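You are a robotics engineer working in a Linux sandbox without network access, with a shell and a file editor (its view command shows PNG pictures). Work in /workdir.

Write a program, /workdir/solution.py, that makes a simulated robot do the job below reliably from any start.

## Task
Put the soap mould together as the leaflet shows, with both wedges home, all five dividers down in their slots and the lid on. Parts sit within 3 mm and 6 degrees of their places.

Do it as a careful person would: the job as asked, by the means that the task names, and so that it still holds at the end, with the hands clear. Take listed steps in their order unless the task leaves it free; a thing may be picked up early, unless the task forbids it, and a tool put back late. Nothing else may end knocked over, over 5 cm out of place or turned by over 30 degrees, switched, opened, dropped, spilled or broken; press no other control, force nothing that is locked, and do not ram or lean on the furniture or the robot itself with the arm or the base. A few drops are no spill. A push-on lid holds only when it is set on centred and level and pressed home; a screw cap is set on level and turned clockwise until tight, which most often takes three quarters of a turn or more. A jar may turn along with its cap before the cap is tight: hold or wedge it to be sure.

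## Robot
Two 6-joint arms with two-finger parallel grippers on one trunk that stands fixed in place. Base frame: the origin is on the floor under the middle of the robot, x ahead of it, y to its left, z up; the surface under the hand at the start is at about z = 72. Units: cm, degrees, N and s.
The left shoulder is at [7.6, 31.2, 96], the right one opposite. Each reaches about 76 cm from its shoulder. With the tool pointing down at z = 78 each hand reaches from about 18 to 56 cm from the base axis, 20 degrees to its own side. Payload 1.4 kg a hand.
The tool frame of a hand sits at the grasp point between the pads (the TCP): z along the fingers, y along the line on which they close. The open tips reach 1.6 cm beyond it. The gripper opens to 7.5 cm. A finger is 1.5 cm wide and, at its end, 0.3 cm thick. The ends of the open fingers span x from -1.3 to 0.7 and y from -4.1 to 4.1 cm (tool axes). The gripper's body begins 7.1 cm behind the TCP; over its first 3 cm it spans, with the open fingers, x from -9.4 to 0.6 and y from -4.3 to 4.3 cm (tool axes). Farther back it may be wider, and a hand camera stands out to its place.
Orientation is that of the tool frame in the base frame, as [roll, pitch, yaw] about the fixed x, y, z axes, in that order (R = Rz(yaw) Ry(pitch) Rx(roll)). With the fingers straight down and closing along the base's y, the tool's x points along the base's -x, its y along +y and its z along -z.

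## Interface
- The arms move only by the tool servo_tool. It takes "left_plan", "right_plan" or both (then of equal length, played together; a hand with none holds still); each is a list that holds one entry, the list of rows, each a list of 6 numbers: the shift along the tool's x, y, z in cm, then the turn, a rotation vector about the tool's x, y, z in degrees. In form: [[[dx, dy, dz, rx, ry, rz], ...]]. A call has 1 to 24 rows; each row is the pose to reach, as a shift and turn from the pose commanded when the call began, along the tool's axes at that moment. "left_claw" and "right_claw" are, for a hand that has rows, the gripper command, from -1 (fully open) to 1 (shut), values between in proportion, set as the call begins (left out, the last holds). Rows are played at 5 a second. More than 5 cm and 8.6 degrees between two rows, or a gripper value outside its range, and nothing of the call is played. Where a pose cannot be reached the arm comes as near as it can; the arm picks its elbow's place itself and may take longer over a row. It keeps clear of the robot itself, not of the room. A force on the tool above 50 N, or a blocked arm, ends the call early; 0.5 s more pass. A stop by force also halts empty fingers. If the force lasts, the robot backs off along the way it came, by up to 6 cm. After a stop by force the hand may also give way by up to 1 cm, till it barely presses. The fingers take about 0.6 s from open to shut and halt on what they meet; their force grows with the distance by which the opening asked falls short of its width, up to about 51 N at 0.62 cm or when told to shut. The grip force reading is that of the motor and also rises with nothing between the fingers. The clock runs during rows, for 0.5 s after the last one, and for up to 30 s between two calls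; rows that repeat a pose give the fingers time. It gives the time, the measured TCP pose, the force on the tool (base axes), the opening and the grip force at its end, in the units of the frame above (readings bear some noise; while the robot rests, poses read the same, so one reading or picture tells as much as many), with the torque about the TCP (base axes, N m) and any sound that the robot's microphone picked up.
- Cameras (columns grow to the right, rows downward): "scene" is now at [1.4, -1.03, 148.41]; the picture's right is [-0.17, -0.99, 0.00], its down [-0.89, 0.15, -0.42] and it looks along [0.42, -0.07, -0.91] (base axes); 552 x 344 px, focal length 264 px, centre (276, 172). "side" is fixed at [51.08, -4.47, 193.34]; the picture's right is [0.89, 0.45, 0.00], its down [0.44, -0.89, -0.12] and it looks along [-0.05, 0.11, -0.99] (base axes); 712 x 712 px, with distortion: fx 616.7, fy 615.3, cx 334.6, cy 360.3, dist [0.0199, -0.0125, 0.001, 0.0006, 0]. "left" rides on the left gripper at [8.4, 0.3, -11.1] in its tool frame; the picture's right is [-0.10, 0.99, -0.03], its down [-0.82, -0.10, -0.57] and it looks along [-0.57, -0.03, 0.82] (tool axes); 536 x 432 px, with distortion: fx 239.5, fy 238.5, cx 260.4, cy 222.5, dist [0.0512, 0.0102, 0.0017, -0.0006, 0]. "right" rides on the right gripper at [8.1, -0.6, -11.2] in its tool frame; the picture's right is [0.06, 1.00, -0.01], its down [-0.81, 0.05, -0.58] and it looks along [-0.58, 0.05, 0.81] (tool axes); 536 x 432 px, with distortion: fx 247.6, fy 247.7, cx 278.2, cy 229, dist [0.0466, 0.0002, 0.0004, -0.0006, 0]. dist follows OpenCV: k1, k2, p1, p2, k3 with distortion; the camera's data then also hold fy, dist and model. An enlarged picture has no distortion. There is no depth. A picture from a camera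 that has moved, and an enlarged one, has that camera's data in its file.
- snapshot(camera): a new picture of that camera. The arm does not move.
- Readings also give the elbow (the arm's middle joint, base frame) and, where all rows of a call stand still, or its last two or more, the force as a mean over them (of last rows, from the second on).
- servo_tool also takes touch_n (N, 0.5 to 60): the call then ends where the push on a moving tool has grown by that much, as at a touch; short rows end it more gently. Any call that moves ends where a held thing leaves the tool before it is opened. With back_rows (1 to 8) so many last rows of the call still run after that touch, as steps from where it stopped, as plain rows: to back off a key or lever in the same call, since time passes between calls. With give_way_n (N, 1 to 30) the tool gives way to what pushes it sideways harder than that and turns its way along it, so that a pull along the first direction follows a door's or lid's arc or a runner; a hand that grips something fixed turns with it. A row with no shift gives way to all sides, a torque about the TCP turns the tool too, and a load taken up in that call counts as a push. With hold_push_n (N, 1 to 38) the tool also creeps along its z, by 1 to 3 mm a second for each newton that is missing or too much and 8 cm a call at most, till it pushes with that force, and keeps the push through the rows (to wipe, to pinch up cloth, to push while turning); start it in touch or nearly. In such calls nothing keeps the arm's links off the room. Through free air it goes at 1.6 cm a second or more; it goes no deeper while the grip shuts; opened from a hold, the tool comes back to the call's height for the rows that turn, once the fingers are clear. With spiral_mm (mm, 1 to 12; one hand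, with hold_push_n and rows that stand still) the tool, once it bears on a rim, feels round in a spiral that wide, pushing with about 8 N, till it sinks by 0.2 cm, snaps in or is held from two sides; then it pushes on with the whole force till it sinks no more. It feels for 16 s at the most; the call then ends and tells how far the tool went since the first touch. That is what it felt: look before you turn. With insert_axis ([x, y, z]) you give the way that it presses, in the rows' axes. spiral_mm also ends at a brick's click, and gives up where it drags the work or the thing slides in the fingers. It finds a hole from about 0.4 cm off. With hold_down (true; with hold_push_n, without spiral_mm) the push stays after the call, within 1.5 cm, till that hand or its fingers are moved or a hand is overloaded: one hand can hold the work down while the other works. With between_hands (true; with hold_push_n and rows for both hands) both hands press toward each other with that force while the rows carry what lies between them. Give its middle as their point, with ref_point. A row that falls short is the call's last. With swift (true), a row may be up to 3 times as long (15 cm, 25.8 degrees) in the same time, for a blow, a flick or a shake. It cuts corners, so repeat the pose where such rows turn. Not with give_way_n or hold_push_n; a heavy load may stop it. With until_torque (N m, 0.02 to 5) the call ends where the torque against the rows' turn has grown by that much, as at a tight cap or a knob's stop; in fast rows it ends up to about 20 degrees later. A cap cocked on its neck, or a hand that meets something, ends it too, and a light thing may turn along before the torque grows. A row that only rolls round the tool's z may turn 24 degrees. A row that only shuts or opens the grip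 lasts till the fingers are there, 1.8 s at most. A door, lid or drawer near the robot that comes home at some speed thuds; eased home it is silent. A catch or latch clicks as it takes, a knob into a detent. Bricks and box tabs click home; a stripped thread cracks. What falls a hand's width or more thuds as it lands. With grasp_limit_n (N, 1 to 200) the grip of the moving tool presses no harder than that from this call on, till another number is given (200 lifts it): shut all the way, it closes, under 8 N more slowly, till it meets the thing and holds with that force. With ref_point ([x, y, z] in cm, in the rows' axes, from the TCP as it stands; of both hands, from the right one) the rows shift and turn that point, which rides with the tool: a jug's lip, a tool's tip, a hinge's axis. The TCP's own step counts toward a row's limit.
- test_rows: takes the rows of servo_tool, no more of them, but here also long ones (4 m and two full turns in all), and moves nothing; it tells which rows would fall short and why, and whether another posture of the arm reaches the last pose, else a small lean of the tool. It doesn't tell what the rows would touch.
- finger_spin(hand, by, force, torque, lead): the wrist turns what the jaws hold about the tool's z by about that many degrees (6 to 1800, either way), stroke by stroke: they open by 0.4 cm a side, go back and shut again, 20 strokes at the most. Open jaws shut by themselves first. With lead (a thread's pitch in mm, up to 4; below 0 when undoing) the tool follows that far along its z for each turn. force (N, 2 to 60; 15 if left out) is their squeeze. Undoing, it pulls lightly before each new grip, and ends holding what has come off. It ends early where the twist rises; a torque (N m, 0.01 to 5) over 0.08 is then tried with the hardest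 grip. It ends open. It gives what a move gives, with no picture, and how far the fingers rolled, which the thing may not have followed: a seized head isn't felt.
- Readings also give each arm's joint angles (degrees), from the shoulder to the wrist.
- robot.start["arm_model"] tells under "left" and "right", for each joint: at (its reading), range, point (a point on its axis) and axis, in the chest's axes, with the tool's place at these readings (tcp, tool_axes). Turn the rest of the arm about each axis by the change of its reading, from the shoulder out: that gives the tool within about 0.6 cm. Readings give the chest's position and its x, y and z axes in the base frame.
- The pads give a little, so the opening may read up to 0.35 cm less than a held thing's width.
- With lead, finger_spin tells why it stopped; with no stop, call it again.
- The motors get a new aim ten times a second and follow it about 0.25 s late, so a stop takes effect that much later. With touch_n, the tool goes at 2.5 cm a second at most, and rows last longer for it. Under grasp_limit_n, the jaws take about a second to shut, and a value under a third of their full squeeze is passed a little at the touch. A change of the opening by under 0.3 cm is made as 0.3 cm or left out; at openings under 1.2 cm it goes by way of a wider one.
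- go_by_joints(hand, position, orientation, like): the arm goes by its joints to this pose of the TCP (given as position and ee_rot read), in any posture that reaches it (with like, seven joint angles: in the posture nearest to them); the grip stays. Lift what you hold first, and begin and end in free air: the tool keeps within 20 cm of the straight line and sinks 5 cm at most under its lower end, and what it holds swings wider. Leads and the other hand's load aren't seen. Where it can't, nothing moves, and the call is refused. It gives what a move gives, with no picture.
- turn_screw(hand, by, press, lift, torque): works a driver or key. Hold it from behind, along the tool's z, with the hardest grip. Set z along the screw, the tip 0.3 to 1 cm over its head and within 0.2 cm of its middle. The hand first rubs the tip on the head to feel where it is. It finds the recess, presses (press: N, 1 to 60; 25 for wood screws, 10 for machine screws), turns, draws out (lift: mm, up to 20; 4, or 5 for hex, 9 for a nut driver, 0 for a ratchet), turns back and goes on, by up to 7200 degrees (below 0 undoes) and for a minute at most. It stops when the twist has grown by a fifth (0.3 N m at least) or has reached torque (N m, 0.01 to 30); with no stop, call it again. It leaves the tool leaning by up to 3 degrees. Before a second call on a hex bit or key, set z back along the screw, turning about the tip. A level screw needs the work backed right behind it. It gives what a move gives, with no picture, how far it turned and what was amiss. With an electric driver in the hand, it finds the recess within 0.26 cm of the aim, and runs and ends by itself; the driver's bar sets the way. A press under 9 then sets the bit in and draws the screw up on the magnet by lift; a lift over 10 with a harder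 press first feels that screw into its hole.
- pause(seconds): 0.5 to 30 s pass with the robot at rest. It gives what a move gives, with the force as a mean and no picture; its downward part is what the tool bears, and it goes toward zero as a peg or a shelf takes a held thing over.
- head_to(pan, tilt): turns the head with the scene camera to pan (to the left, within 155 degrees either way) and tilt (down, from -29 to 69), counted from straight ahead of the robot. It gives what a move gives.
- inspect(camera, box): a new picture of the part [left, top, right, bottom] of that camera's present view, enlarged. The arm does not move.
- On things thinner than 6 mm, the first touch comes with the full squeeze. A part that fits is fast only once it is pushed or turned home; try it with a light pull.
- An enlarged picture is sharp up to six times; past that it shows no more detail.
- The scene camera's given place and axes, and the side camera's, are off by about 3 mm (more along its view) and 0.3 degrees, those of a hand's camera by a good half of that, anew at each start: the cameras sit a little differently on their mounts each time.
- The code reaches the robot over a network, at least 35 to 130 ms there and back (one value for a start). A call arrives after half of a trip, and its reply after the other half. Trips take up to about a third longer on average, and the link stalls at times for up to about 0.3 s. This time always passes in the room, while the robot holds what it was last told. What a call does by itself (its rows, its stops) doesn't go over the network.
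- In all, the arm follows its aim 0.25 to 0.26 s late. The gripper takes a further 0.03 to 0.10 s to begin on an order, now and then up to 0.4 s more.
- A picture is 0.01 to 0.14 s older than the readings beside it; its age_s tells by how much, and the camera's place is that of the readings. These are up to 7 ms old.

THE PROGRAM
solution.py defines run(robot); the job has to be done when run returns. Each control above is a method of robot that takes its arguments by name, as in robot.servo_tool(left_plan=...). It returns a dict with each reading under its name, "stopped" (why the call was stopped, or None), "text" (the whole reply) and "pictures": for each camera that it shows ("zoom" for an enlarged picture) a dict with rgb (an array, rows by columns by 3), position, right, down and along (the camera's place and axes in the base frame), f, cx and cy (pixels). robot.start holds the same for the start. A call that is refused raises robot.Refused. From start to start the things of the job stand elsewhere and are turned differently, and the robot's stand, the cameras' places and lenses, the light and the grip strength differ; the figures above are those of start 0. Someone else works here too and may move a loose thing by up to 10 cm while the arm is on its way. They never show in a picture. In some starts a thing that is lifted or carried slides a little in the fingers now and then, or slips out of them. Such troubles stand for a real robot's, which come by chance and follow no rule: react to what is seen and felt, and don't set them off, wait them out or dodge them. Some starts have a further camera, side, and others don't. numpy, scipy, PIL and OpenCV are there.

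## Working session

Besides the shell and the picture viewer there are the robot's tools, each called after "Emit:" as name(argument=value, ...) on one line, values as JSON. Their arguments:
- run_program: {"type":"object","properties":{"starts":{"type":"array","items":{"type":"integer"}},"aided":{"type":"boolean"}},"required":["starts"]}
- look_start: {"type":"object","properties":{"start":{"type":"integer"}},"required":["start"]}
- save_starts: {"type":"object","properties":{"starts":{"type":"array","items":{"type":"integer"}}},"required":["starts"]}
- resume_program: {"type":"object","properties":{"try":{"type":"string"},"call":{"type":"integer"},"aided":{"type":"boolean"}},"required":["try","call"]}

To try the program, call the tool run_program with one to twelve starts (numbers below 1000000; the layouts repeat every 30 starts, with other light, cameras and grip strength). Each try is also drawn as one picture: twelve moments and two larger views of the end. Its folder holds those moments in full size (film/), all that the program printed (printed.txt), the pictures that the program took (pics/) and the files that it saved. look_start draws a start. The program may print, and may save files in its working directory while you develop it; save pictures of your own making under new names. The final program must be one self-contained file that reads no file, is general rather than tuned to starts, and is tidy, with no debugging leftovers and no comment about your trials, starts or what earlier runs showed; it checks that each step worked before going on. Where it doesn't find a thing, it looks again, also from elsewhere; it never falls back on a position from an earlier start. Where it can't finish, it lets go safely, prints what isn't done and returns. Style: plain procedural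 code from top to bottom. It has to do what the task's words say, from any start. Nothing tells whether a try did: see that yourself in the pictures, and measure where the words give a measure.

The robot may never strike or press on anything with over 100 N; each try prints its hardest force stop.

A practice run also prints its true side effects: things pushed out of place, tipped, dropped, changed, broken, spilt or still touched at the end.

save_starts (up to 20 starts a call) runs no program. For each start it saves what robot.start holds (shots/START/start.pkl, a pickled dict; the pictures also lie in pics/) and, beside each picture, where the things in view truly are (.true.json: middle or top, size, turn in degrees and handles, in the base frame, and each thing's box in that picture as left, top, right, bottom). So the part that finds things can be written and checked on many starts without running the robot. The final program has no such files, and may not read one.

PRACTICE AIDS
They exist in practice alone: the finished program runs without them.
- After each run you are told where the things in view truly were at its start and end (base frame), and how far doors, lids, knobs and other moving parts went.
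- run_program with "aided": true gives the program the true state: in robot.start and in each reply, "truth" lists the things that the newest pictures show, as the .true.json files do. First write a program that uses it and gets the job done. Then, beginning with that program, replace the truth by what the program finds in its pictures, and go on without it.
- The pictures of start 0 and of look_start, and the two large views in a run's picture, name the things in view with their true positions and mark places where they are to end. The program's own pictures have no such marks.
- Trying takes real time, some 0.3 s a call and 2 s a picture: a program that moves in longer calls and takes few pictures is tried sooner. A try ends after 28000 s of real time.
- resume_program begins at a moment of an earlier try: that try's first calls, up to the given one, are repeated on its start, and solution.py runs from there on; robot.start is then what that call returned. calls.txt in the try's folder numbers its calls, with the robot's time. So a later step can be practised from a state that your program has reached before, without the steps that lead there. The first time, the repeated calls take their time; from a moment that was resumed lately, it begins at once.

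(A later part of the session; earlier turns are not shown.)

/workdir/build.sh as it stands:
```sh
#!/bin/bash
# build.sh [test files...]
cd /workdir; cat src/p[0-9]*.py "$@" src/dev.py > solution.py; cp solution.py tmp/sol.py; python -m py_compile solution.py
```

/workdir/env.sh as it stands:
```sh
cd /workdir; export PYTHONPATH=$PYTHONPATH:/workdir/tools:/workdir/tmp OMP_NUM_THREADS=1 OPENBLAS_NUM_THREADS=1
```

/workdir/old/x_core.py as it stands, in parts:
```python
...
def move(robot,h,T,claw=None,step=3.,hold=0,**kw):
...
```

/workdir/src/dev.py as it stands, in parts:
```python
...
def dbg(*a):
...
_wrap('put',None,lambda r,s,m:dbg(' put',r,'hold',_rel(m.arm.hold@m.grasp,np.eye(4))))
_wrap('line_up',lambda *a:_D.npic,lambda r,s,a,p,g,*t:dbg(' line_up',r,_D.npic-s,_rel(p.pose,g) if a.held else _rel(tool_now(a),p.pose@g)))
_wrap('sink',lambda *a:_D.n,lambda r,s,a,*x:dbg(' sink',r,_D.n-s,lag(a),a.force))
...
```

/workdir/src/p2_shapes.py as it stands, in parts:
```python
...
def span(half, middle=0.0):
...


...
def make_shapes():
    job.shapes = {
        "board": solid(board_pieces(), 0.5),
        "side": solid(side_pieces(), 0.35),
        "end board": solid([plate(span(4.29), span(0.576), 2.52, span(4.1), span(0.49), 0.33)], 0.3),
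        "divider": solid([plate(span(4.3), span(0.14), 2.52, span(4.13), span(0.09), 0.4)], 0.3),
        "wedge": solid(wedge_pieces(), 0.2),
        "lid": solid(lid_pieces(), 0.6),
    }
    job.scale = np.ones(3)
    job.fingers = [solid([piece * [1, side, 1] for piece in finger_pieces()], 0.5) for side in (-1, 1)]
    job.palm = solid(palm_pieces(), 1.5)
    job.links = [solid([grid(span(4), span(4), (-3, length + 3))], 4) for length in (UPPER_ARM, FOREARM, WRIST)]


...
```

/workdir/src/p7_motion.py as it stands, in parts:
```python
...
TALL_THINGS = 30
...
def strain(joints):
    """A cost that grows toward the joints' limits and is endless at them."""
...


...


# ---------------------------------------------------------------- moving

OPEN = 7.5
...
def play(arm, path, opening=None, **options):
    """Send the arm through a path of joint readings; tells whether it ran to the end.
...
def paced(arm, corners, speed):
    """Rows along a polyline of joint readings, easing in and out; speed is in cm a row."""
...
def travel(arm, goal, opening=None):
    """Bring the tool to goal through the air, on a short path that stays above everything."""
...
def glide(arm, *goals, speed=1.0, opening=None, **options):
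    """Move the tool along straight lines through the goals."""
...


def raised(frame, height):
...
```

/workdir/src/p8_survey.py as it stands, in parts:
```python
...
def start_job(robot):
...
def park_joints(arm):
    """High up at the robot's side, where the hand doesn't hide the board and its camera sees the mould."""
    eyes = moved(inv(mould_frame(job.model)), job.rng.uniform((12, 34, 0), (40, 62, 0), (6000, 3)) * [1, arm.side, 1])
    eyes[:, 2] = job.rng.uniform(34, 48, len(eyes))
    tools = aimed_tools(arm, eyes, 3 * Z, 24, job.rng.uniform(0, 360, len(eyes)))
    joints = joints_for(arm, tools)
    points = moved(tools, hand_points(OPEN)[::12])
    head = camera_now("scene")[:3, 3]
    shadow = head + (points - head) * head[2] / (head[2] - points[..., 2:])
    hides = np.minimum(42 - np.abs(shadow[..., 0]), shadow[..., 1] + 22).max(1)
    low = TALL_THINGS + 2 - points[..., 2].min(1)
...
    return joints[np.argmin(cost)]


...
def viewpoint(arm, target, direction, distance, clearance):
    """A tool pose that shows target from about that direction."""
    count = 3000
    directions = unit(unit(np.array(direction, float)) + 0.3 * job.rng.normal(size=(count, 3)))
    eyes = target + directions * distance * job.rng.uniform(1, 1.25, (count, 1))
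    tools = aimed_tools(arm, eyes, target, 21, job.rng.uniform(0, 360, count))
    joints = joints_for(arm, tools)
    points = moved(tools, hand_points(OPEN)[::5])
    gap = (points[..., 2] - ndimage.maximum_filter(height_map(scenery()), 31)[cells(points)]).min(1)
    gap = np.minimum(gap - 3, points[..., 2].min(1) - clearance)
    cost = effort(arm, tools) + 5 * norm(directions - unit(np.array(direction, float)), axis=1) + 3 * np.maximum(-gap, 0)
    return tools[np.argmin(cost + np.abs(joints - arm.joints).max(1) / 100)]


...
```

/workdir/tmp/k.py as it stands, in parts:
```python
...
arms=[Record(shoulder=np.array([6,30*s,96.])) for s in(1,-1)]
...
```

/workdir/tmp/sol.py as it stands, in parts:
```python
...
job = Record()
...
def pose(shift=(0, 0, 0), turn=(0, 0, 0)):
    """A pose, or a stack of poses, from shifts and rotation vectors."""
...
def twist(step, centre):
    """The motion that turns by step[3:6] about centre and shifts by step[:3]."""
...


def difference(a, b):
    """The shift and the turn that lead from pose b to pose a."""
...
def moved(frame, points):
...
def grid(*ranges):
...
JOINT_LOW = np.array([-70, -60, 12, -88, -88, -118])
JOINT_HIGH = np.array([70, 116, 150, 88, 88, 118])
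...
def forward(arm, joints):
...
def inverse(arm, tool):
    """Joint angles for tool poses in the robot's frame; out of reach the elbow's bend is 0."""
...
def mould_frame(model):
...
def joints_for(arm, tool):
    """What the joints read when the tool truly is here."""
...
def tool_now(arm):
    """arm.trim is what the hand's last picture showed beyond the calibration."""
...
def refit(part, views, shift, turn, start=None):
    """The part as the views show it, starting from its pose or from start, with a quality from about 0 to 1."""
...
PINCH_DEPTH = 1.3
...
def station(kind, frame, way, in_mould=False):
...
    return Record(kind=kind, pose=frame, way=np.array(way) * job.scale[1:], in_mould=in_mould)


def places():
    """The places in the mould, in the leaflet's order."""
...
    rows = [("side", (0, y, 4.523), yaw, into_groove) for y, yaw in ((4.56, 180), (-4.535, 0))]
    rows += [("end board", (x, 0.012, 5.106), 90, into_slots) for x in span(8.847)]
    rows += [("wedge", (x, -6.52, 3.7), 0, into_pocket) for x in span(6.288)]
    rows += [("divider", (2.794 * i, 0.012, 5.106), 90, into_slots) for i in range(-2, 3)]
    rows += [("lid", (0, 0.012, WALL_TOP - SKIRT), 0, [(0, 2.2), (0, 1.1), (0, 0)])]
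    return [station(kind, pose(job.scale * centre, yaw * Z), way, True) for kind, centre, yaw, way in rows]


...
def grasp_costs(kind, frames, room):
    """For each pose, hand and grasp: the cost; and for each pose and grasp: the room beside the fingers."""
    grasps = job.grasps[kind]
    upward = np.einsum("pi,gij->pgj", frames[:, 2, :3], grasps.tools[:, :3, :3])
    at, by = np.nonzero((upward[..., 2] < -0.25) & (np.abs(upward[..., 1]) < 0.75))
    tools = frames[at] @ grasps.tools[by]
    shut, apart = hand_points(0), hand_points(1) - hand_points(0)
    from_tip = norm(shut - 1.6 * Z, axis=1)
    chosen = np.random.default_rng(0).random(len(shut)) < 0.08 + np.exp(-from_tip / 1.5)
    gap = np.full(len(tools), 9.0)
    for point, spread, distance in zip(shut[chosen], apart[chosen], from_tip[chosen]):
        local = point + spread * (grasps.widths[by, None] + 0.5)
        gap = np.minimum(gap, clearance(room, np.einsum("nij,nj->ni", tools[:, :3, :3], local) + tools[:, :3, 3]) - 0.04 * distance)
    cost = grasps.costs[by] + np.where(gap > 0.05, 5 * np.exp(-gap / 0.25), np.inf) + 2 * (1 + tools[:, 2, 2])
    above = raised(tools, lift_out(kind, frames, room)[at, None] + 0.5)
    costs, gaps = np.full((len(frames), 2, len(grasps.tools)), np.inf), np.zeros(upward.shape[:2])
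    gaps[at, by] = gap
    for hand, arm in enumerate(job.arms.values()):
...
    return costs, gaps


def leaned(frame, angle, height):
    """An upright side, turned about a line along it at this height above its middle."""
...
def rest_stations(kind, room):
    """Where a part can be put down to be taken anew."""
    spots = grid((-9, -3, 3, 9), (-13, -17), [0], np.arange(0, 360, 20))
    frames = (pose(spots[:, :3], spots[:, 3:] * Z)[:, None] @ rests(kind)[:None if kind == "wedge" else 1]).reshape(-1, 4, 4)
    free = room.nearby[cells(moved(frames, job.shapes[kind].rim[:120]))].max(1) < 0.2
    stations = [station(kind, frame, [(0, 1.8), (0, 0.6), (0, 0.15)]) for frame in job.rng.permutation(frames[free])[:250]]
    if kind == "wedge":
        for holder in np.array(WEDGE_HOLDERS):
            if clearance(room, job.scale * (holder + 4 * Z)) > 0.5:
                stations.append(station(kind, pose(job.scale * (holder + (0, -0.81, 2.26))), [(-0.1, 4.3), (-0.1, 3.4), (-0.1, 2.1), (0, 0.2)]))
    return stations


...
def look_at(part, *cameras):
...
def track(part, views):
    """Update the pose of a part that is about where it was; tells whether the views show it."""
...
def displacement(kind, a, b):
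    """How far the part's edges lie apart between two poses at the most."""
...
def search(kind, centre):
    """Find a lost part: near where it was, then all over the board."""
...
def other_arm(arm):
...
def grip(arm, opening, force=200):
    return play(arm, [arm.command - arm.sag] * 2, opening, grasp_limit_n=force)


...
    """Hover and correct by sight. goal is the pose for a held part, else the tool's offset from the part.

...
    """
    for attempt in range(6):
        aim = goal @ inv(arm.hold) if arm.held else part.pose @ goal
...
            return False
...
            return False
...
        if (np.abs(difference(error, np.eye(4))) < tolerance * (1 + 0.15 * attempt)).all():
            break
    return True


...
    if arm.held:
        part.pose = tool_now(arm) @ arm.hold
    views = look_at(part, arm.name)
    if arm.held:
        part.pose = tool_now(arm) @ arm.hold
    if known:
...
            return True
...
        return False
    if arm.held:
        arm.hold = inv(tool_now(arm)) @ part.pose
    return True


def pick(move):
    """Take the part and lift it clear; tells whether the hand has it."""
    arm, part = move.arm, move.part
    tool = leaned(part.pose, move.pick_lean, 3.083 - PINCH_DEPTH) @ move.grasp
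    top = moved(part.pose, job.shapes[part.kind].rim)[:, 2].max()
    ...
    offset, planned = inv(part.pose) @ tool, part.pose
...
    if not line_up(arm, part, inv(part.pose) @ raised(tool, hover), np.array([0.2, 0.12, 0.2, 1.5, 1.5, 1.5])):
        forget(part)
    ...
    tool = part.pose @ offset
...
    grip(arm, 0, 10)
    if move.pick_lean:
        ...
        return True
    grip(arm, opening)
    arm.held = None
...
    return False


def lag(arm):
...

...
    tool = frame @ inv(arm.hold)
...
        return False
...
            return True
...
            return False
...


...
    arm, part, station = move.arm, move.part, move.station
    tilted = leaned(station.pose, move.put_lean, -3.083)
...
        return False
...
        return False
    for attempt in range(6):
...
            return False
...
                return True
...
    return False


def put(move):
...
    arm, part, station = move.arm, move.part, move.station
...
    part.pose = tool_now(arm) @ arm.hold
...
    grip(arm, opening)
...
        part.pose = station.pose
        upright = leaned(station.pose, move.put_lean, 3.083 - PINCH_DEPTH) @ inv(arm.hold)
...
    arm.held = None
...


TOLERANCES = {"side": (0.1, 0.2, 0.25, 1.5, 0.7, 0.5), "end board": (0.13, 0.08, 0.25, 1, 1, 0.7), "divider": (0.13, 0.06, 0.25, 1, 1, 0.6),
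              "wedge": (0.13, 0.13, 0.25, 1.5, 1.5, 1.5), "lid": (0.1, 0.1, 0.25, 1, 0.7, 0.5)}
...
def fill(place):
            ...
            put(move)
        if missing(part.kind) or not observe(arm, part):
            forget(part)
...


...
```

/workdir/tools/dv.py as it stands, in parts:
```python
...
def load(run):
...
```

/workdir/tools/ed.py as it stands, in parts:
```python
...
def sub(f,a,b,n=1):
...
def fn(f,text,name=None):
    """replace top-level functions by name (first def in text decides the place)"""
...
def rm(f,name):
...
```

```bash
. /workdir/env.sh; cd /workdir; python - <<'E'
from ed import *
sub('p9a','''    into_groove = [(0.35, 3.7), (0.35, 2.2), (-0.1, 1.5), (-0.05, 0)]
    into_slots = [(0, 5.7), (0, 4.2), (0, 2.2), (0, 0)]
    into_pocket = [(-0.25, 6.9), (-0.25, 5), (-0.2, 2.2), (0, 0)]
''','''    into_groove = [(0.6, 4.2), (0, 1.6), (-0.08, 0)]
    into_slots = [(0, 6.3), (0, 5.45), (0, 4.2), (0, 2.2), (0, 0)]
    into_pocket = [(-0.7, 7.2), (-0.2, 3.5), (-0.2, 2.1), (0, 0)]
''')
sub('p9a','[(0, 1.5), (0, 0)]','[(0, 2.2), (0, 1.1), (0, 0)]')
sub('p9a','[(0, 1.2), (0, 0.1)]','[(0, 1.8), (0, 0.6), (0, 0.15)]')
sub('p9a','[(-0.1, 3.7), (-0.1, 2.1), (0, 0)]','[(-0.1, 4.3), (-0.1, 3.4), (-0.1, 2.1), (0, 0.2)]')
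sub('p9a','''    """Somewhere to put a part. way lists its shifts along its own y and upward as it goes in."""''',
'''    """Somewhere to put a part. way lists its shifts along its own y and upward: high above, at the rim, and further in."""''')
sub('p9a','''        costs[at, hand, by] = cost + np.maximum(strain(joints_for(arm, tools)), strain(joints_for(arm, above)))
''','''        costs[at, hand, by] = cost + np.maximum(effort(arm, tools), effort(arm, above))
''')
sub('p7','''# ---------------------------------------------------------------- moving
''','''def effort(arm, tools):
    """The strain, and a cost for reaching over to where the other hand waits."""
    across = -arm.side * (mould_frame(job.model) @ tools)[..., 1, 3]
    return strain(joints_for(arm, tools)) + np.where(across < 15, np.maximum(across, 0) / 4, np.inf)


# ---------------------------------------------------------------- moving
''')
sub('p8','cost = strain(joints) + 5 * norm(directions','cost = effort(arm, tools) + 5 * norm(directions')
sub('p8','job.rng.uniform((12, 28, 0), (40, 58, 0)','job.rng.uniform((12, 34, 0), (40, 62, 0)')
sub('p8','''    low = TALL_THINGS + 2 - points[..., 2].min(1)
    cost = strain(joints) + np.abs(joints[:, 5]) / 100 + norm(eyes, axis=1) / 20 + np.maximum(hides, 0) / 3 + 2 * np.maximum(low, 0)
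''','''    low = TALL_THINGS + 2 - points[..., 2].min(1)
    inward = 30 - (arm.side * moved(mould_frame(job.model), points)[..., 1]).min(1)
    cost = strain(joints) + np.abs(joints[:, 5]) / 100 + norm(eyes, axis=1) / 20 + np.maximum([hides / 3, 2 * low, inward], 0).sum(0)
''')
sub('p2','grid(span(5), span(5), (-4, length + 4))','grid(span(4), span(4), (-3, length + 3))')
fn('p9b','''
def line_up(arm, part, goal, tolerance, known=False):
    """Hover and correct by sight. goal is the pose for a held part, else the tool's offset from the part.

    The hand always comes down onto its aim, so that the joints' friction acts alike each time.
    """
    for attempt in range(6):
        aim = goal @ inv(arm.hold) if arm.held else part.pose @ goal
        if not glide(arm, raised(aim, 1.2), aim, speed=0.7):
            return False
        arm.sag = arm.sag + 0.6 * (arm.command - arm.sag - arm.joints)
        if not observe(arm, part, known or attempt > 0):
            return False
        error = inv(goal) @ part.pose if arm.held else inv(part.pose @ goal) @ tool_now(arm)
        if (np.abs(difference(error, np.eye(4))) < tolerance * (1 + 0.15 * attempt)).all():
            break
    return True


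def observe(arm, part, known=False):
    """Measure the hand and a part in or near it; for a known part the hand's own camera will do if nothing has changed."""
    if arm.held:
        part.pose = tool_now(arm) @ arm.hold
    views = look_at(part, arm.name)
    if arm.held:
        part.pose = tool_now(arm) @ arm.hold
    if known:
        fit = refit(part, views, 0.1, 0.7)
        if fit.quality > 0.45 and displacement(part.kind, fit.pose, part.pose) < 0.25:
            return True
    if not track(part, views + look_at(part, "scene", other_arm(arm).name)):
        return False
    if arm.held:
        arm.hold = inv(tool_now(arm)) @ part.pose
    return True
''')
sub('p9b','''    glide(arm, tool, speed=0.6)
''','''    glide(arm, raised(tool, 0.6), speed=0.7)
    tool = raised(tool, -np.clip(lag(arm), -0.5, 0.5))
    glide(arm, tool, speed=0.5)
''')
fn('p9b','''
def sink(arm, frame, last):
    """Lower the held part to this pose; where it hangs on a rim, sway it lightly. Tells whether it got there."""
    tool = frame @ inv(arm.hold)
    aim = raised(tool, -0.25 * last)
    if not glide(arm, aim, speed=0.45):
        return False
    for axis in np.argsort(TOLERANCES[arm.held.kind][:2]):
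        height = tool_now(arm)[2, 3] - tool[2, 3]
        if height < (0.2 if last else 0.45):
            return True
        sway = np.outer([0, 0.55, -0.55, 0.35, -0.25, 0.1, 0], [*frame[:3, axis], 0, 0, 0])
        sway[:, 5] = 0, 1, 1, -1, -1, 0.5, 0
        if not glide(arm, *(twist(sway, frame[:3, 3]) @ raised(tool, height - 0.35)), aim, speed=0.3):
            return False
    return tool_now(arm)[2, 3] - tool[2, 3] < 0.45


def insert(move):
    """Lower the held part into its station, lining it up anew as long as it hangs."""
    arm, part, station = move.arm, move.part, move.station
    tilted = leaned(station.pose, move.put_lean, -3.083)
    high, rim, *inner = [pose(shift * station.pose[:3, 1] + height * Z) @ tilted for shift, height in station.way]
    rim, inner[-1] = raised(rim, abs(move.put_lean) / 100), raised(inner[-1], min(abs(move.put_lean) / 35, 0.75))
    tolerance = np.array(TOLERANCES[part.kind]) * (1 if len(inner) > 1 or station.in_mould else 2)
    if not travel(arm, raised(high, 1.2) @ inv(arm.hold)) or not line_up(arm, part, high, np.repeat([0.45, 2.5], 3)):
        return False
    if not glide(arm, raised(high, min(rim[2, 3] + 0.8 - high[2, 3], 0)) @ inv(arm.hold)):
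        return False
    for attempt in range(6):
        aside = pose(min(attempt, 3) * 0.04 * job.rng.normal(size=3) * [1, 1, 0])
        if not line_up(arm, part, aside @ rim, tolerance, attempt == 0):
            return False
        if all(sink(arm, aside @ frame, frame is inner[-1]) for frame in inner):
            if move.put_lean or not station.in_mould or (observe(arm, part) and displacement(part.kind, part.pose, station.pose) < 0.42):
                return True
        glide(arm, raised(arm.aim, (rim @ inv(arm.hold) - arm.aim)[2, 3]))
    return False
''')
fn('p9b','''
def put(move):
    """Bring the held part to its station and let go of it; a side that went in leaning is pushed upright."""
    arm, part, station = move.arm, move.part, move.station
    inserted = insert(move)
    part.pose = tool_now(arm) @ arm.hold
    lean = abs(np.radians(move.put_lean))
    opening = move.width + 0.9 + 2 * PINCH_DEPTH * np.sin(lean)
    grip(arm, opening)
    if inserted and lean:
        part.pose = station.pose
        upright = leaned(station.pose, move.put_lean, 3.083 - PINCH_DEPTH) @ inv(arm.hold)
        push = np.sign(move.put_lean) * (opening / 2 * np.cos(lean) - 0.6 * np.sin(lean) - move.width / 2)
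        glide(arm, pose(push * np.cross(Z, station.pose[:3, 0])) @ upright, upright, speed=0.3)
    arm.held = None
    glide(arm, raised(arm.aim, 5), speed=1.3)
''')
rm('p9b','let_go')
sub('p9b','''    let_go(arm, opening, move.lift)
''','''    grip(arm, opening)
    arm.held = None
    glide(arm, raised(tool, move.lift))
''')
sub('p9b','[arm.command - arm.sag] * 4','[arm.command - arm.sag] * 2')
sub('p9c','not track(part, look_at(part, arm.name, "scene", other_arm(arm).name))','not observe(arm, part)')
sub('dev','lambda r,s,a,p,g,t:','lambda r,s,a,p,g,*t:')
sub('p9b','travel(arm, raised(tool, max(hover + 1.5, move.lift)), opening)','travel(arm, raised(tool, max(hover + 1.2, move.lift)), opening)')
E
cat > tools/sm.py <<'E'
"""one line a run"""
import sys,re
for d in sys.argv[1:]:
    o=[]
    for l in open(d+'/dbg.txt'):
        w=l.split('] ',1)[-1].split()
        if not w: continue
        if w[0]=='PICK': m=re.search(r'lean (\S+) (\S+)',l);o.append(' '+w[1][0]+('L' if 'left' in w else 'R')+('(%d,%d)'%(abs(float(m[1])),abs(float(m[2]))) if float(m[1]) or float(m[2]) else ''))
        elif w[0]=='picked' and w[1]=='False': o.append('!pick')
        elif w[0]=='sink': o.append('x' if w[1]=='False' else '~'*(int(w[2])-1))
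        elif w[0]=='line_up' and w[1]=='False': o.append('!line')
        elif w[0]=='FILLED': o.append('.')
        elif w[0] in('FAILED','SEARCH','STOPPED','TEXT','Traceback','ASIDE','HANDOVER','PUSH'): o.append('<%s@%s>'%(w[0] if w[0]!='TEXT' else [k for k in('thud','click','crack','short') if k in l][0],l[1:].split()[0]))
    print(d.split('/')[-1],''.join(o),re.search(r'\[.*?\]',l)[0])
E
./build.sh
```

```text
(no output)
```

Emit:
run_program(starts=[9,16,19], aided=true)

```text
start 9: the program ran to its end; ended at 544 s after 433 calls; force stops 0; side effects: none; picture: runs/013_start9/film.png
truly, at the start (base frame, cm): slotted side middle [54.3, 2.6, 73.3], turned 79.0 degrees; slotted side middle [48.6, 3.8, 73.3], turned 79.0 degrees; end board middle [39.8, 12.0, 72.7], turned 79.0 degrees; end board middle [38.6, 4.1, 72.7], turned 78.0 degrees; divider middle [28.9, -38.8, 72.7], turned 82.0 degrees; divider middle [27.6, -41.6, 72.7], turned 79.0 degrees; divider middle [28.1, -44.2, 72.7], turned 75.0 degrees; divider middle [25.9, -49.6, 72.7], turned 79.0 degrees; divider middle [25.1, -53.7, 72.7], turned 79.0 degrees; wedge middle [37.0, 0.1, 72.5], turned -101.0 degrees; wedge middle [41.7, -3.2, 70.9], turned -154.0 degrees; mould lid middle [42.3, -56.4, 72.2], turned 166.0 degrees; mould board middle [39.0, -21.7, 71.2], turned -101.0 degrees; mould base middle [44.8, -22.9, 72.5], turned -101.0 degrees
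truly, at the end (base frame, cm): slotted side middle [40.3, -21.9, 74.8], turned 79.0 degrees; slotted side middle [49.3, -23.8, 74.8], turned -101.0 degrees; end board middle [43.0, -31.7, 75.3], turned 78.0 degrees; end board middle [46.6, -14.1, 75.3], turned 78.0 degrees; divider middle [28.9, -38.8, 72.7], turned 82.0 degrees; divider middle [27.6, -41.6, 72.7], turned 79.0 degrees; divider middle [28.1, -44.2, 72.7], turned 75.0 degrees; divider middle [26.0, -49.6, 72.7], turned 79.0 degrees; divider middle [25.1, -53.7, 72.7], turned 79.0 degrees; wedge middle [39.5, -15.3, 73.9], turned -101.0 degrees; wedge middle [33.6, -13.0, 70.9], turned -2.0 degrees; mould lid middle [42.4, -56.4, 72.2], turned 166.0 degrees; mould board middle [39.0, -21.7, 71.2], turned -101.0 degrees; mould base middle [44.7, -22.9, 72.5], turned -101.0 degrees; toothpaste tube middle [22.9, -71.1, 76.6], turned -154.0 degrees
Not done: a wedge isn't in its place, nor are the parts that come after it.

start 16: the program ran to its end; ended at 539 s after 327 calls; force stops 0; side effects: loaf wedge1 was dropped, not set down; picture: runs/013_start16/film.png
truly, at the start (base frame, cm): slotted side middle [54.0, 24.0, 74.8], turned 86.0 degrees; slotted side middle [48.4, 24.4, 74.8], turned 86.0 degrees; end board middle [39.0, 31.2, 74.3], turned 86.0 degrees; end board middle [38.6, 26.1, 74.3], turned 86.0 degrees; divider middle [34.0, -15.9, 74.3], turned 96.0 degrees; divider middle [33.6, -21.4, 74.3], turned 86.0 degrees; divider middle [33.3, -25.3, 74.3], turned 86.0 degrees; divider middle [33.0, -29.2, 74.3], turned 86.0 degrees; divider middle [31.8, -34.4, 74.3], turned 87.0 degrees; wedge middle [42.0, 21.4, 72.8], turned -44.0 degrees; wedge middle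 [36.9, 9.3, 72.8], turned -153.0 degrees; mould lid middle [51.9, -30.3, 73.7], turned -166.0 degrees; mould board middle [42.2, -1.1, 72.6], turned -94.0 degrees; mould base middle [47.9, -1.5, 74.0], turned -94.0 degrees
truly, at the end (base frame, cm): slotted side middle [43.5, -1.2, 76.3], turned 86.0 degrees; slotted side middle [52.3, -1.8, 76.3], turned -94.0 degrees; end board middle [48.5, 7.1, 76.9], turned 86.0 degrees; end board middle [47.3, -10.1, 76.9], turned 86.0 degrees; divider middle [34.0, -15.9, 74.3], turned 96.0 degrees; divider middle [33.6, -21.4, 74.3], turned 86.0 degrees; divider middle [33.3, -25.3, 74.3], turned 86.0 degrees; divider middle [33.0, -29.2, 74.3], turned 86.0 degrees; divider middle [31.8, -34.4, 74.3], turned 87.0 degrees; wedge middle [41.9, 21.4, 72.8], turned -43.0 degrees; wedge middle [33.0, 4.9, 72.8], turned 174.0 degrees; mould lid middle [51.9, -30.3, 73.7], turned -166.0 degrees; mould leaflet middle [74.2, 33.2, 83.8], turned -94.0 degrees
Not done: a wedge isn't in its place, nor are the parts that come after it.

start 19: the program ran to its end; ended at 360 s after 283 calls; force stops 0; side effects: loaf base is still touched; picture: runs/013_start19/film.png
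truly, at the start (base frame, cm): slotted side middle [58.2, 15.3, 73.4], turned 82.0 degrees; slotted side middle [52.7, 16.0, 73.4], turned 82.0 degrees; end board middle [43.9, 23.3, 72.8], turned 82.0 degrees; end board middle [43.2, 18.2, 72.8], turned 82.0 degrees; divider middle [36.2, -24.2, 72.8], turned 82.0 degrees; divider middle [35.7, -28.0, 72.8], turned 82.0 degrees; divider middle [35.2, -31.9, 72.8], turned 82.0 degrees; divider middle [32.8, -34.3, 72.8], turned 84.0 degrees; divider middle [34.6, -38.6, 72.8], turned 82.0 degrees; wedge middle [46.5, 11.6, 71.4], turned 119.0 degrees; wedge middle [38.5, -2.6, 71.4], turned 109.0 degrees; mould lid middle [48.0, -35.8, 72.2], turned 78.0 degrees; mould board middle [45.3, -8.6, 71.2], turned -98.0 degrees; mould base middle [50.8, -9.3, 72.5], turned -98.0 degrees; mould leaflet middle [77.6, 25.9, 82.4], turned -97.0 degrees
truly, at the end (base frame, cm): slotted side middle [47.6, -8.4, 74.9], turned 81.0 degrees; slotted side middle [56.2, -9.8, 74.9], turned -99.0 degrees; end board middle [53.3, -0.7, 75.4], turned 81.0 degrees; end board middle [50.7, -17.5, 75.4], turned 81.0 degrees; divider middle [37.0, -23.7, 72.8], turned 81.0 degrees; divider middle [36.4, -27.5, 72.8], turned 81.0 degrees; divider middle [35.8, -31.3, 72.8], turned 81.0 degrees; divider middle [33.5, -32.6, 72.4], turned 81.0 degrees; divider middle [35.4, -36.4, 72.1], turned 81.0 degrees; wedge middle [47.8, 11.8, 71.4], turned 132.0 degrees; wedge middle [41.1, 0.8, 70.9], turned 41.0 degrees; mould lid middle [48.5, -35.6, 72.2], turned 76.0 degrees; mould board middle [46.4, -8.3, 71.2], turned -99.0 degrees; mould base middle [51.9, -9.1, 72.5], turned -99.0 degrees; cedar block middle [80.3, -6.2, 70.3],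 turned 41.0 degrees; mould leaflet middle [77.6, 25.9, 82.4], turned -97.0 degrees
2, in glide
    return play(arm, joints_for(arm, inv(arm.trim) @ tools), opening, **options)
  File "solution.py", line 840, in play
    reply = job.robot.servo_tool(**{arm.name + "_plan": [rows.tolist()]}, **options)
  File "solution.py", line 1496, in f
    r=getattr(s._r,name)(**kw);_D.n+=1;_D.npic+=name=='inspect';s._keep(name,kw,r);return r
           ~~~~~~~~~~~~^^
Refused: row 2 steps farther than a row can; nothing moved
```

```bash
. /workdir/env.sh; cd /workdir; python tools/sm.py runs/013_*
```

```text
013_start16  sL. sL. eL. eLxx~. wL<short@222><short@224><SEARCH@227> wL<short@238><short@239>!line!pick<SEARCH@239> wL<short@251><short@252>!line!pick<SEARCH@252> wL<short@264><short@265>!line!pick<SEARCH@265> wL<short@277><short@278>!line!pick<SEARCH@278> wL<short@289><short@290>!line!pick<SEARCH@290> wL<short@302><short@303>!line!pick<SEARCH@303> wL<short@314><short@315>!line!pick<SEARCH@315><FAILED@327> [327 p150 t539 c127 w769]
013_start19  sL(0,18)~~. sL!pick sL. eL~~. eL eR. wL wR<Traceback@282> [282 p138 t360 c78 w571]
013_start9  sR. sR. eR. eR. wR. wR wR wR wR wR wR~~ wR wR<FAILED@431> [433 p191 t544 c96 w823]
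```

```bash
. /workdir/env.sh; cd /workdir; cat > tools/lg.sh <<'E'
#!/bin/bash
# lg.sh run_start from to
grep -v '  locate' /workdir/runs/${1/_/_start}/dbg.txt | awk -v a=$2 -v b=$3 '{n=substr($1,2)+0; if(n>=a&&n<=b) print}' | sed -E 's/ t[0-9]+ c[0-9]+ w[0-9]+//; s/ +/ /g; s/TEXT.*\(row/TEXT (row/; s/(left|right) joints allow.*//; s/0\./\./g' | cut -c1-190
E
chmod +x tools/lg.sh; tools/lg.sh 013_16 205 240; echo; tools/lg.sh 013_19 82 98;echo;  tools/lg.sh 013_19 222 283; echo; tools/lg.sh 013_9 160 290
```

```text
[206 p101] track end board True .91 [-.06 .06 -.03 1.35 -.4 -.07] [99, 100, 101]
[208 p101] put None hold [ .08 -.02 -.21 -1.86 .07 .8 ]
[211 p104] track end board True .88 [-.04 -.07 -.01 -.2 -.05 -.11] [102, 103, 104]
[211 p104] FILLED end board [ .03 -.02 .14 .79 -.08 . ]
[211 p104] PICK wedge left [ -9.88 -11.65 1.08] w 2.48 slack 1.4 cost 19.24 lean .0 .0 to [ -3. -17. 2.26]
[216 p107] track wedge True .94 [-.07 .06 .03 .27 -.01 -.33] [105, 106, 107]
[216 p107] line_up True 3 [-.09 -.05 .15 .49 .38 .01]
[221 p107] picked True 2.47
[222 p107] TEXT (row 5: the arm would meet the robot's body; short by .5 cm and 2.0 degrees) right_position: [3.03, -33.26, 105.49] right_ee_rot: [-166.6, 36.5, -102.1] right_wris
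[224 p107] TEXT (row 1: the arm would meet the robot's body; short by 1.2 cm and .0 degrees) right_position: [3.03, -33.25, 105.49] right_ee_rot: [-166.6, 36.5, -102.1] right_wris
[224 p107] put None hold [-. -. . -. . .]
[227 p110] track wedge False .94 [ . . . -. -. -.] [108, 109, 110]
[227 p110] SEARCH wedge [ -5.42 -14.26 9.2 ]
[237 p115] found True .75 [ -5.23 -15.23 1.11] [-1. . .01]
[237 p115] PICK wedge left [ -5.23 -15.23 1.11] w 2.48 slack 1.4 cost 19.8 lean .0 .0 to [ -9. -17. 2.26]
[238 p115] TEXT (row 15: the arm would meet the robot's body; short by 1.9 cm and 7.0 degrees) right_position: [3.03, -33.26, 105.49] right_ee_rot: [-166.6, 36.5, -102.1] right_wris
[239 p115] TEXT (row 1: the arm would meet the robot's body; short by .5 cm and 3.0 degrees) right_position: [3.03, -33.26, 105.49] right_ee_rot: [-166.6, 36.5, -102.1] right_wris
[239 p115] line_up False 0 [-2.85 4.82 -2.5 3.56 23.35 15.41]
[239 p115] picked False 3.89
[239 p115] SEARCH wedge [ -5.23 -15.23 1.11]

[82 p40] put None hold [ .95 -.06 1.41 -.75 .18 .48]
[85 p43] track side True .84 [ .01 .02 .07 .28 .04 -.05] [41, 42, 43]
[85 p43] FILLED side [ .01 .02 .07 .28 .04 -.05]
[85 p43] PICK side left [-25.14 4.13 3.02] w 1.27 slack 1.4 cost 5.82 lean 0 0 to [ . -4.29 4.52]
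[90 p46] track side True .83 [ .03 -.03 .09 -.83 .13 -.1 ] [44, 45, 46]
[94 p49] track side True .81 [-.02 -.09 . 2.89 -.06 -.02] [47, 48, 49]
[98 p52] track side True .8 [-. .1 -.06 -2.95 .01 -.03] [50, 51, 52]

[222 p113] line_up True 4 [-.22 .1 . .31 -.86 -.26]
[227 p113] picked True 1.01
[232 p116] track end board True .91 [.17 .07 .07 .34 .02 .03] [114, 115, 116]
[232 p116] line_up True 3 [ .19 .25 -.14 -.14 -.39 .34]
[237 p118] line_up True 2 [-.07 .02 -.14 -.3 -.01 .06]
[238 p118] sink True 1 .08 [-.3 -.4 1. ]
[239 p118] sink True 1 .03 [.8 . .3]
[240 p118] sink True 1 .28 [ .6 -.4 2.1]
[243 p121] track end board True .96 [-.06 -. .01 .12 -.01 -.22] [119, 120, 121]
[245 p121] put None hold [-.12 .05 -.06 -.42 .01 .25]
[248 p124] track end board True .94 [ .01 . -.02 -.04 .28 -.03] [122, 123, 124]
[248 p124] FILLED end board [ .02 -.02 .07 .11 .21 -.06]
[249 p124] PICK wedge left [ -5. -13.01 1.05] w 2.42 slack 1.19 cost 2.57 lean .0 .0 to [ -9. -13. 2.26]
[254 p127] track wedge True .92 [-.02 -.01 . -.04 .82 .25] [125, 126, 127]
[256 p128] line_up True 4 [-.08 .07 -.05 -.33 .05 .21]
[261 p128] picked True 2.4
[266 p131] track wedge True .81 [ .21 .07 .02 .12 -.42 -.33] [129, 130, 131]
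[266 p131] line_up True 3 [ .41 -.21 -.44 -.69 -.36 -.57]
[269 p132] line_up True 1 [ .19 .15 .06 .79 -.53 .07]
[270 p132] sink True 1 .08 [ .3 -.2 .2]
[272 p132] put None hold [ .15 -.08 .13 -.15 .42 .32]
[275 p135] track wedge True .51 [-.05 -.19 -.04 .76 -5.61 .16] [133, 135]
[276 p135] PICK wedge right [ -8.82 -12.72 2.2 ] w 2.16 slack 1.4 cost 4.81 lean .0 .0 to [-5.95 -6.17 3.69]
[281 p138] track wedge True .96 [-.13 -1.01 -1.57 57.52 4.8 -3.94] [136, 137, 138]
[282 p138] Traceback (most recent call last):
[282 p138] end

[162 p74] line_up True 4 [-.01 .09 .1 .03 .06 .05]
[163 p74] sink True 1 -.0 [ . .2 -1. ]
[164 p74] sink True 1 -.01 [ .4 -.2 .7]
[165 p74] sink True 1 .29 [-3.3 -.6 4.6]
[168 p77] track end board True .73 [ .24 -.02 .15 -1.61 1.93 -.51] [75, 76, 77]
[173 p80] track end board True .86 [-.24 .02 -.15 1.41 -1.95 .67] [78, 79, 80]
[175 p81] line_up True 4 [ .09 -.07 .01 .42 -.07 .18]
[176 p81] sink True 1 .0 [ .1 .8 -.2]
[177 p81] sink True 1 -.03 [-.2 -.3 .1]
[178 p81] sink True 1 .33 [-1. -.3 5.6]
[181 p84] track end board True .86 [ .05 . .01 -.3 -.2 -.04] [82, 83, 84]
[183 p84] put None hold [-.21 -.01 -.35 -.27 -.26 -.11]
[186 p87] track end board True .95 [ .01 .02 -.01 .13 .02 -.13] [85, 86, 87]
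[186 p87] FILLED end board [ .01 .02 .07 -.11 -.28 -.64]
[186 p87] PICK wedge right [-2.99 -12.04 2.14] w 2.31 slack .95 cost 5.29 lean .0 .0 to [-6.36 -6.59 3.66]
[191 p90] track wedge True .84 [-.01 -.02 -.01 -1.18 -.03 .46] [88, 89, 90]
[193 p91] line_up True 4 [ .03 .09 -.04 -.35 -.41 .07]
[198 p91] picked True 2.28
[203 p94] track wedge True .91 [-.03 .11 .05 1.07 .73 .38] [92, 93, 94]
[203 p94] line_up True 3 [ .16 -.08 -.27 .87 -.23 .93]
[206 p95] line_up True 1 [ .01 -.02 -.03 -.2 .13 -.01]
[207 p95] sink True 1 -.02 [. .3 .3]
[208 p95] sink True 1 .28 [-.9 -.6 4.5]
[211 p98] track wedge True .87 [-.04 -.06 -.01 -1.14 1.1 .16] [96, 97, 98]
[213 p98] put None hold [-.07 -.03 -. -1.86 .07 .43]
[216 p101] track wedge True .86 [ .05 .02 -.03 .59 -1.1 -.52] [99, 100, 101]
[216 p101] FILLED wedge [-.05 -.1 -.02 -.49 -.01 -.27]
[216 p101] PICK wedge right [-18.7 -6.8 .64] w 2.31 slack 1.4 cost 17.72 lean .0 .0 to [ 9. -13. 2.24]
[221 p104] track wedge True .95 [ .02 .03 -.02 -1.43 .15 -.24] [102, 103, 104]
[225 p106] line_up True 5 [ .1 -.05 -.05 -.33 .03 -.16]
[230 p106] picked True 2.28
[236 p109] track wedge True .95 [ .04 .15 .18 .34 -.09 -.12] [107, 108, 109]
[236 p109] line_up True 3 [-.17 .25 -.2 .31 .05 -.57]
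[239 p110] line_up True 1 [-.22 -.13 .03 -. .43 -.32]
[240 p110] sink True 1 .15 [-.1 -.2 1.7]
[242 p110] put None hold [ .04 -.04 -.23 -.02 -.34 .15]
[245 p113] track wedge True .89 [-.04 -1.27 -1.56 49.3 .35 .27] [111, 112, 113]
[245 p113] PICK wedge right [ 1.27 -12.81 .71] w 2.31 slack 1.4 cost 17.46 lean .0 .0 to [ -9. -13. 2.24]
[250 p116] track wedge True .81 [ .02 -.18 .02 2.55 -.49 -.53] [114, 115, 116]
[252 p117] line_up True 4 [ .14 .09 .02 -.01 .4 -.06]
[257 p117] picked True 2.26
[262 p120] track wedge True .83 [ .05 .28 .02 3.14 .36 -.98] [118, 119, 120]
[264 p121] line_up True 4 [-.05 -.13 .02 -.05 .58 -.31]
[267 p122] line_up True 1 [-.07 -.05 -.01 -.34 .28 -.08]
[268 p122] sink True 1 .07 [-1. -.2 1.4]
[270 p122] put None hold [-.11 -.08 -.12 -.7 -3.14 .77]
[273 p125] track wedge True .88 [ .02 -1.43 -1.57 56.9 .58 1.26] [123, 124, 125]
[273 p125] PICK wedge right [ -7.52 -13.36 .65] w 2.31 slack 1.4 cost 17.38 lean .0 .0 to [ -3. -13. 2.24]
[278 p128] track wedge True .95 [ .02 -.02 .01 -.35 -.08 .27] [126, 127, 128]
[280 p129] line_up True 4 [ .08 -.1 .03 .4 .16 .1 ]
[285 p129] picked True 2.26
[290 p132] track wedge True .92 [ .04 .13 .22 .79 1. -.18] [130, 131, 132]
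[290 p132] line_up True 3 [-.14 .17 -.06 .8 1.7 -.68]
```

```bash
. /workdir/env.sh; cd /workdir; sed -i 's#s/0\\./\\./g#s/\\b0\\./\\./g#' tools/lg.sh; tools/lg.sh 013_19 36 82; tools/lg.sh 013_19 99 112
cat > src/t_self.py <<'E'


def run(robot):
    import re
    start_job(robot)
    arm=job.arms['left'];rng=job.rng;out=[]
    o=job.arms['right'];play(o,paced(o,[o.joints,np.array([-30,-10,85,76,40,20.])],4))
    for n in range(420):
        if n%140==0:
            q0=np.array([[-25,15,85,55,0,0],[-35,25,80,50,0,70],[-35,25,80,50,0,-70]][n//140],float);play(arm,paced(arm,[arm.command,q0],4))
        while True:
            t=pose(rng.uniform((20,-15,70),(50,45,92)),Rotation.random(1,rng).as_rotvec(degrees=True)[0]);q=inverse(arm,t)
            if t[2,2]<-.1 and (q>JOINT_LOW).all() and (q<JOINT_HIGH).all(): break
        Q=np.linspace(q0,q,25)[1:]
        rows=difference(inv(forward(arm,arm.command))@forward(arm,Q),np.eye(4))
        try: r=robot.test_rows(left_plan=[rows.tolist()])
        except robot.Refused as e: dbg(e);continue
        out.append((Q,r['text']))
    _pk.dump(out,open('self.pkl','wb'))
E
./build.sh src/t_self.py
```

```text
[36 p19] PICK side left [-25.15 -1.37 3.1 ] w 1.27 slack 1.4 cost 8.57 lean 0 -18 to [. 4.31 4.52]
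[42 p22] track side True .79 [ .04 -.04 .04 -1.07 .08 -.02] [20, 21, 22]
[48 p26] track side True .81 [-.01 .02 -.02 -.19 -.07 -.06] [24, 25, 26]
[52 p29] track side True .81 [-.01 -. .01 .09 -.01 .01] [27, 28, 29]
[52 p29] line_up True 10 [-.01 .05 -.05 -.02 -.18 .05]
[57 p29] picked True 1.19
[63 p32] track side True .86 [ .11 .01 -1.67 -.99 -.02 -.01] [30, 31, 32]
[67 p35] track side True .89 [ .03 .06 -.08 .43 . .04] [33, 34, 35]
[67 p35] line_up True 6 [ .17 .12 -.23 .73 -.5 -.31]
[72 p38] track side True .82 [-.02 -.05 .05 -.34 -.16 -.07] [36, 37, 38]
[76 p40] line_up True 5 [ .02 .03 .01 .02 -.04 .01]
[79 p40] sink True 3 .6 [-.8 .3 1.2]
[82 p40] put None hold [ .95 -.06 1.41 -.75 .18 .48]
[102 p55] track side True .84 [ .02 -.05 .04 .91 .01 .03] [53, 54, 55]
[106 p58] track side True .8 [-.01 -.45 .02 13.84 -.08 .09] [56, 57, 58]
[108 p59] line_up True 16 [ .18 .25 -.37 -.36 .2 .26]
[108 p59] picked False 2.68
[111 p62] track side True .79 [ .01 -.01 .01 -.41 -.02 -.08] [60, 61, 62]
[111 p62] PICK side left [-25.11 3.59 3.13] w 1.27 slack 1.4 cost 3.92 lean 0 0 to [ . -4.29 4.52]
```

Emit:
run_program(starts=[16], aided=true)

```text
start 16: the program ran to its end; ended at 51 s after 426 calls; force stops 0; side effects: none; picture: runs/014_start16/film.png
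truly, at the start (base frame, cm): slotted side middle [54.0, 24.0, 74.8], turned 86.0 degrees; slotted side middle [48.4, 24.4, 74.8], turned 86.0 degrees; end board middle [39.0, 31.2, 74.3], turned 86.0 degrees; end board middle [38.6, 26.1, 74.3], turned 86.0 degrees; divider middle [34.0, -15.9, 74.3], turned 96.0 degrees; divider middle [33.6, -21.4, 74.3], turned 86.0 degrees; divider middle [33.3, -25.3, 74.3], turned 86.0 degrees; divider middle [33.0, -29.2, 74.3], turned 86.0 degrees; divider middle [31.8, -34.4, 74.3], turned 87.0 degrees; wedge middle [42.0, 21.4, 72.8], turned -44.0 degrees; wedge middle [36.9, 9.3, 72.8], turned -153.0 degrees; mould lid middle [51.9, -30.3, 73.7], turned -166.0 degrees; mould board middle [42.2, -1.1, 72.6], turned -94.0 degrees; mould base middle [47.9, -1.5, 74.0], turned -94.0 degrees
truly, at the end (base frame, cm): slotted side middle [54.0, 24.0, 74.8], turned 86.0 degrees; slotted side middle [48.4, 24.4, 74.8], turned 86.0 degrees; end board middle [39.0, 31.2, 74.3], turned 86.0 degrees; end board middle [38.6, 26.1, 74.3], turned 86.0 degrees; divider middle [34.0, -15.9, 74.3], turned 96.0 degrees; divider middle [33.6, -21.4, 74.3], turned 86.0 degrees; divider middle [33.3, -25.3, 74.3], turned 86.0 degrees; divider middle [33.0, -29.2, 74.3], turned 86.0 degrees; divider middle [31.8, -34.4, 74.3], turned 87.0 degrees; wedge middle [42.0, 21.4, 72.8], turned -44.0 degrees; wedge middle [36.9, 9.3, 72.8], turned -153.0 degrees; mould lid middle [51.9, -30.3, 73.7], turned -166.0 degrees; mould board middle [42.2, -1.1, 72.6], turned -94.0 degrees; mould base middle [47.9, -1.5, 74.0], turned -94.0 degrees
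```

```bash
. /workdir/env.sh; cd /workdir; tail -1 runs/014_start16/dbg.txt; python - <<'E'
from dv import *
import re,collections
L=load('014_16');D=pickle.load(open(L.run+'/self.pkl','rb'))
C=collections.Counter(re.sub(r'[-\d\.]+','#',t)[:150] for Q,t in D)
for k,v in C.most_common(8): print(v,k)
print([t for Q,t in D if 'body' in t][0][:600])
E
```

```text
[426 p0 t41 c2 w63] end
355 every row is in reach
11 left hand would fall short: row # (row #: the arm would meet the robot's body; short by # cm and # degrees; no clear posture reaches the last pose fro
7 left hand would fall short: row #, # (row #: the arm would meet the robot's body; short by # cm and # degrees; no clear posture reaches the last pose 
6 left hand would fall short: row #, #, # (row #: the arm would meet the robot's body; short by # cm and # degrees; no clear posture reaches the last po
4 left hand would fall short: row #, #, #, # (row #: the arm would meet the robot's body; short by # cm and # degrees; no clear posture reaches the last
4 left hand would fall short: row # (row #: joint # at its end (# is at the shoulder); short by # cm and # degrees; another posture of the arm reaches t
4 left hand would fall short: row #, # (row #: joint # at its end (# is at the shoulder); short by # cm and # degrees; another posture of the arm reache
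4 left hand would fall short: row #, #, #, # (row #: joint # at its end (# is at the shoulder); short by # cm and # degrees; another posture of the arm 
left hand would fall short: row 24 (row 24: the arm would meet the robot's body; short by 0.4 cm and 1.0 degrees; no clear posture reaches the last pose from here; it does with the tool turned by [-11.0, 9.0, -5.0] degrees about the base axes)
```

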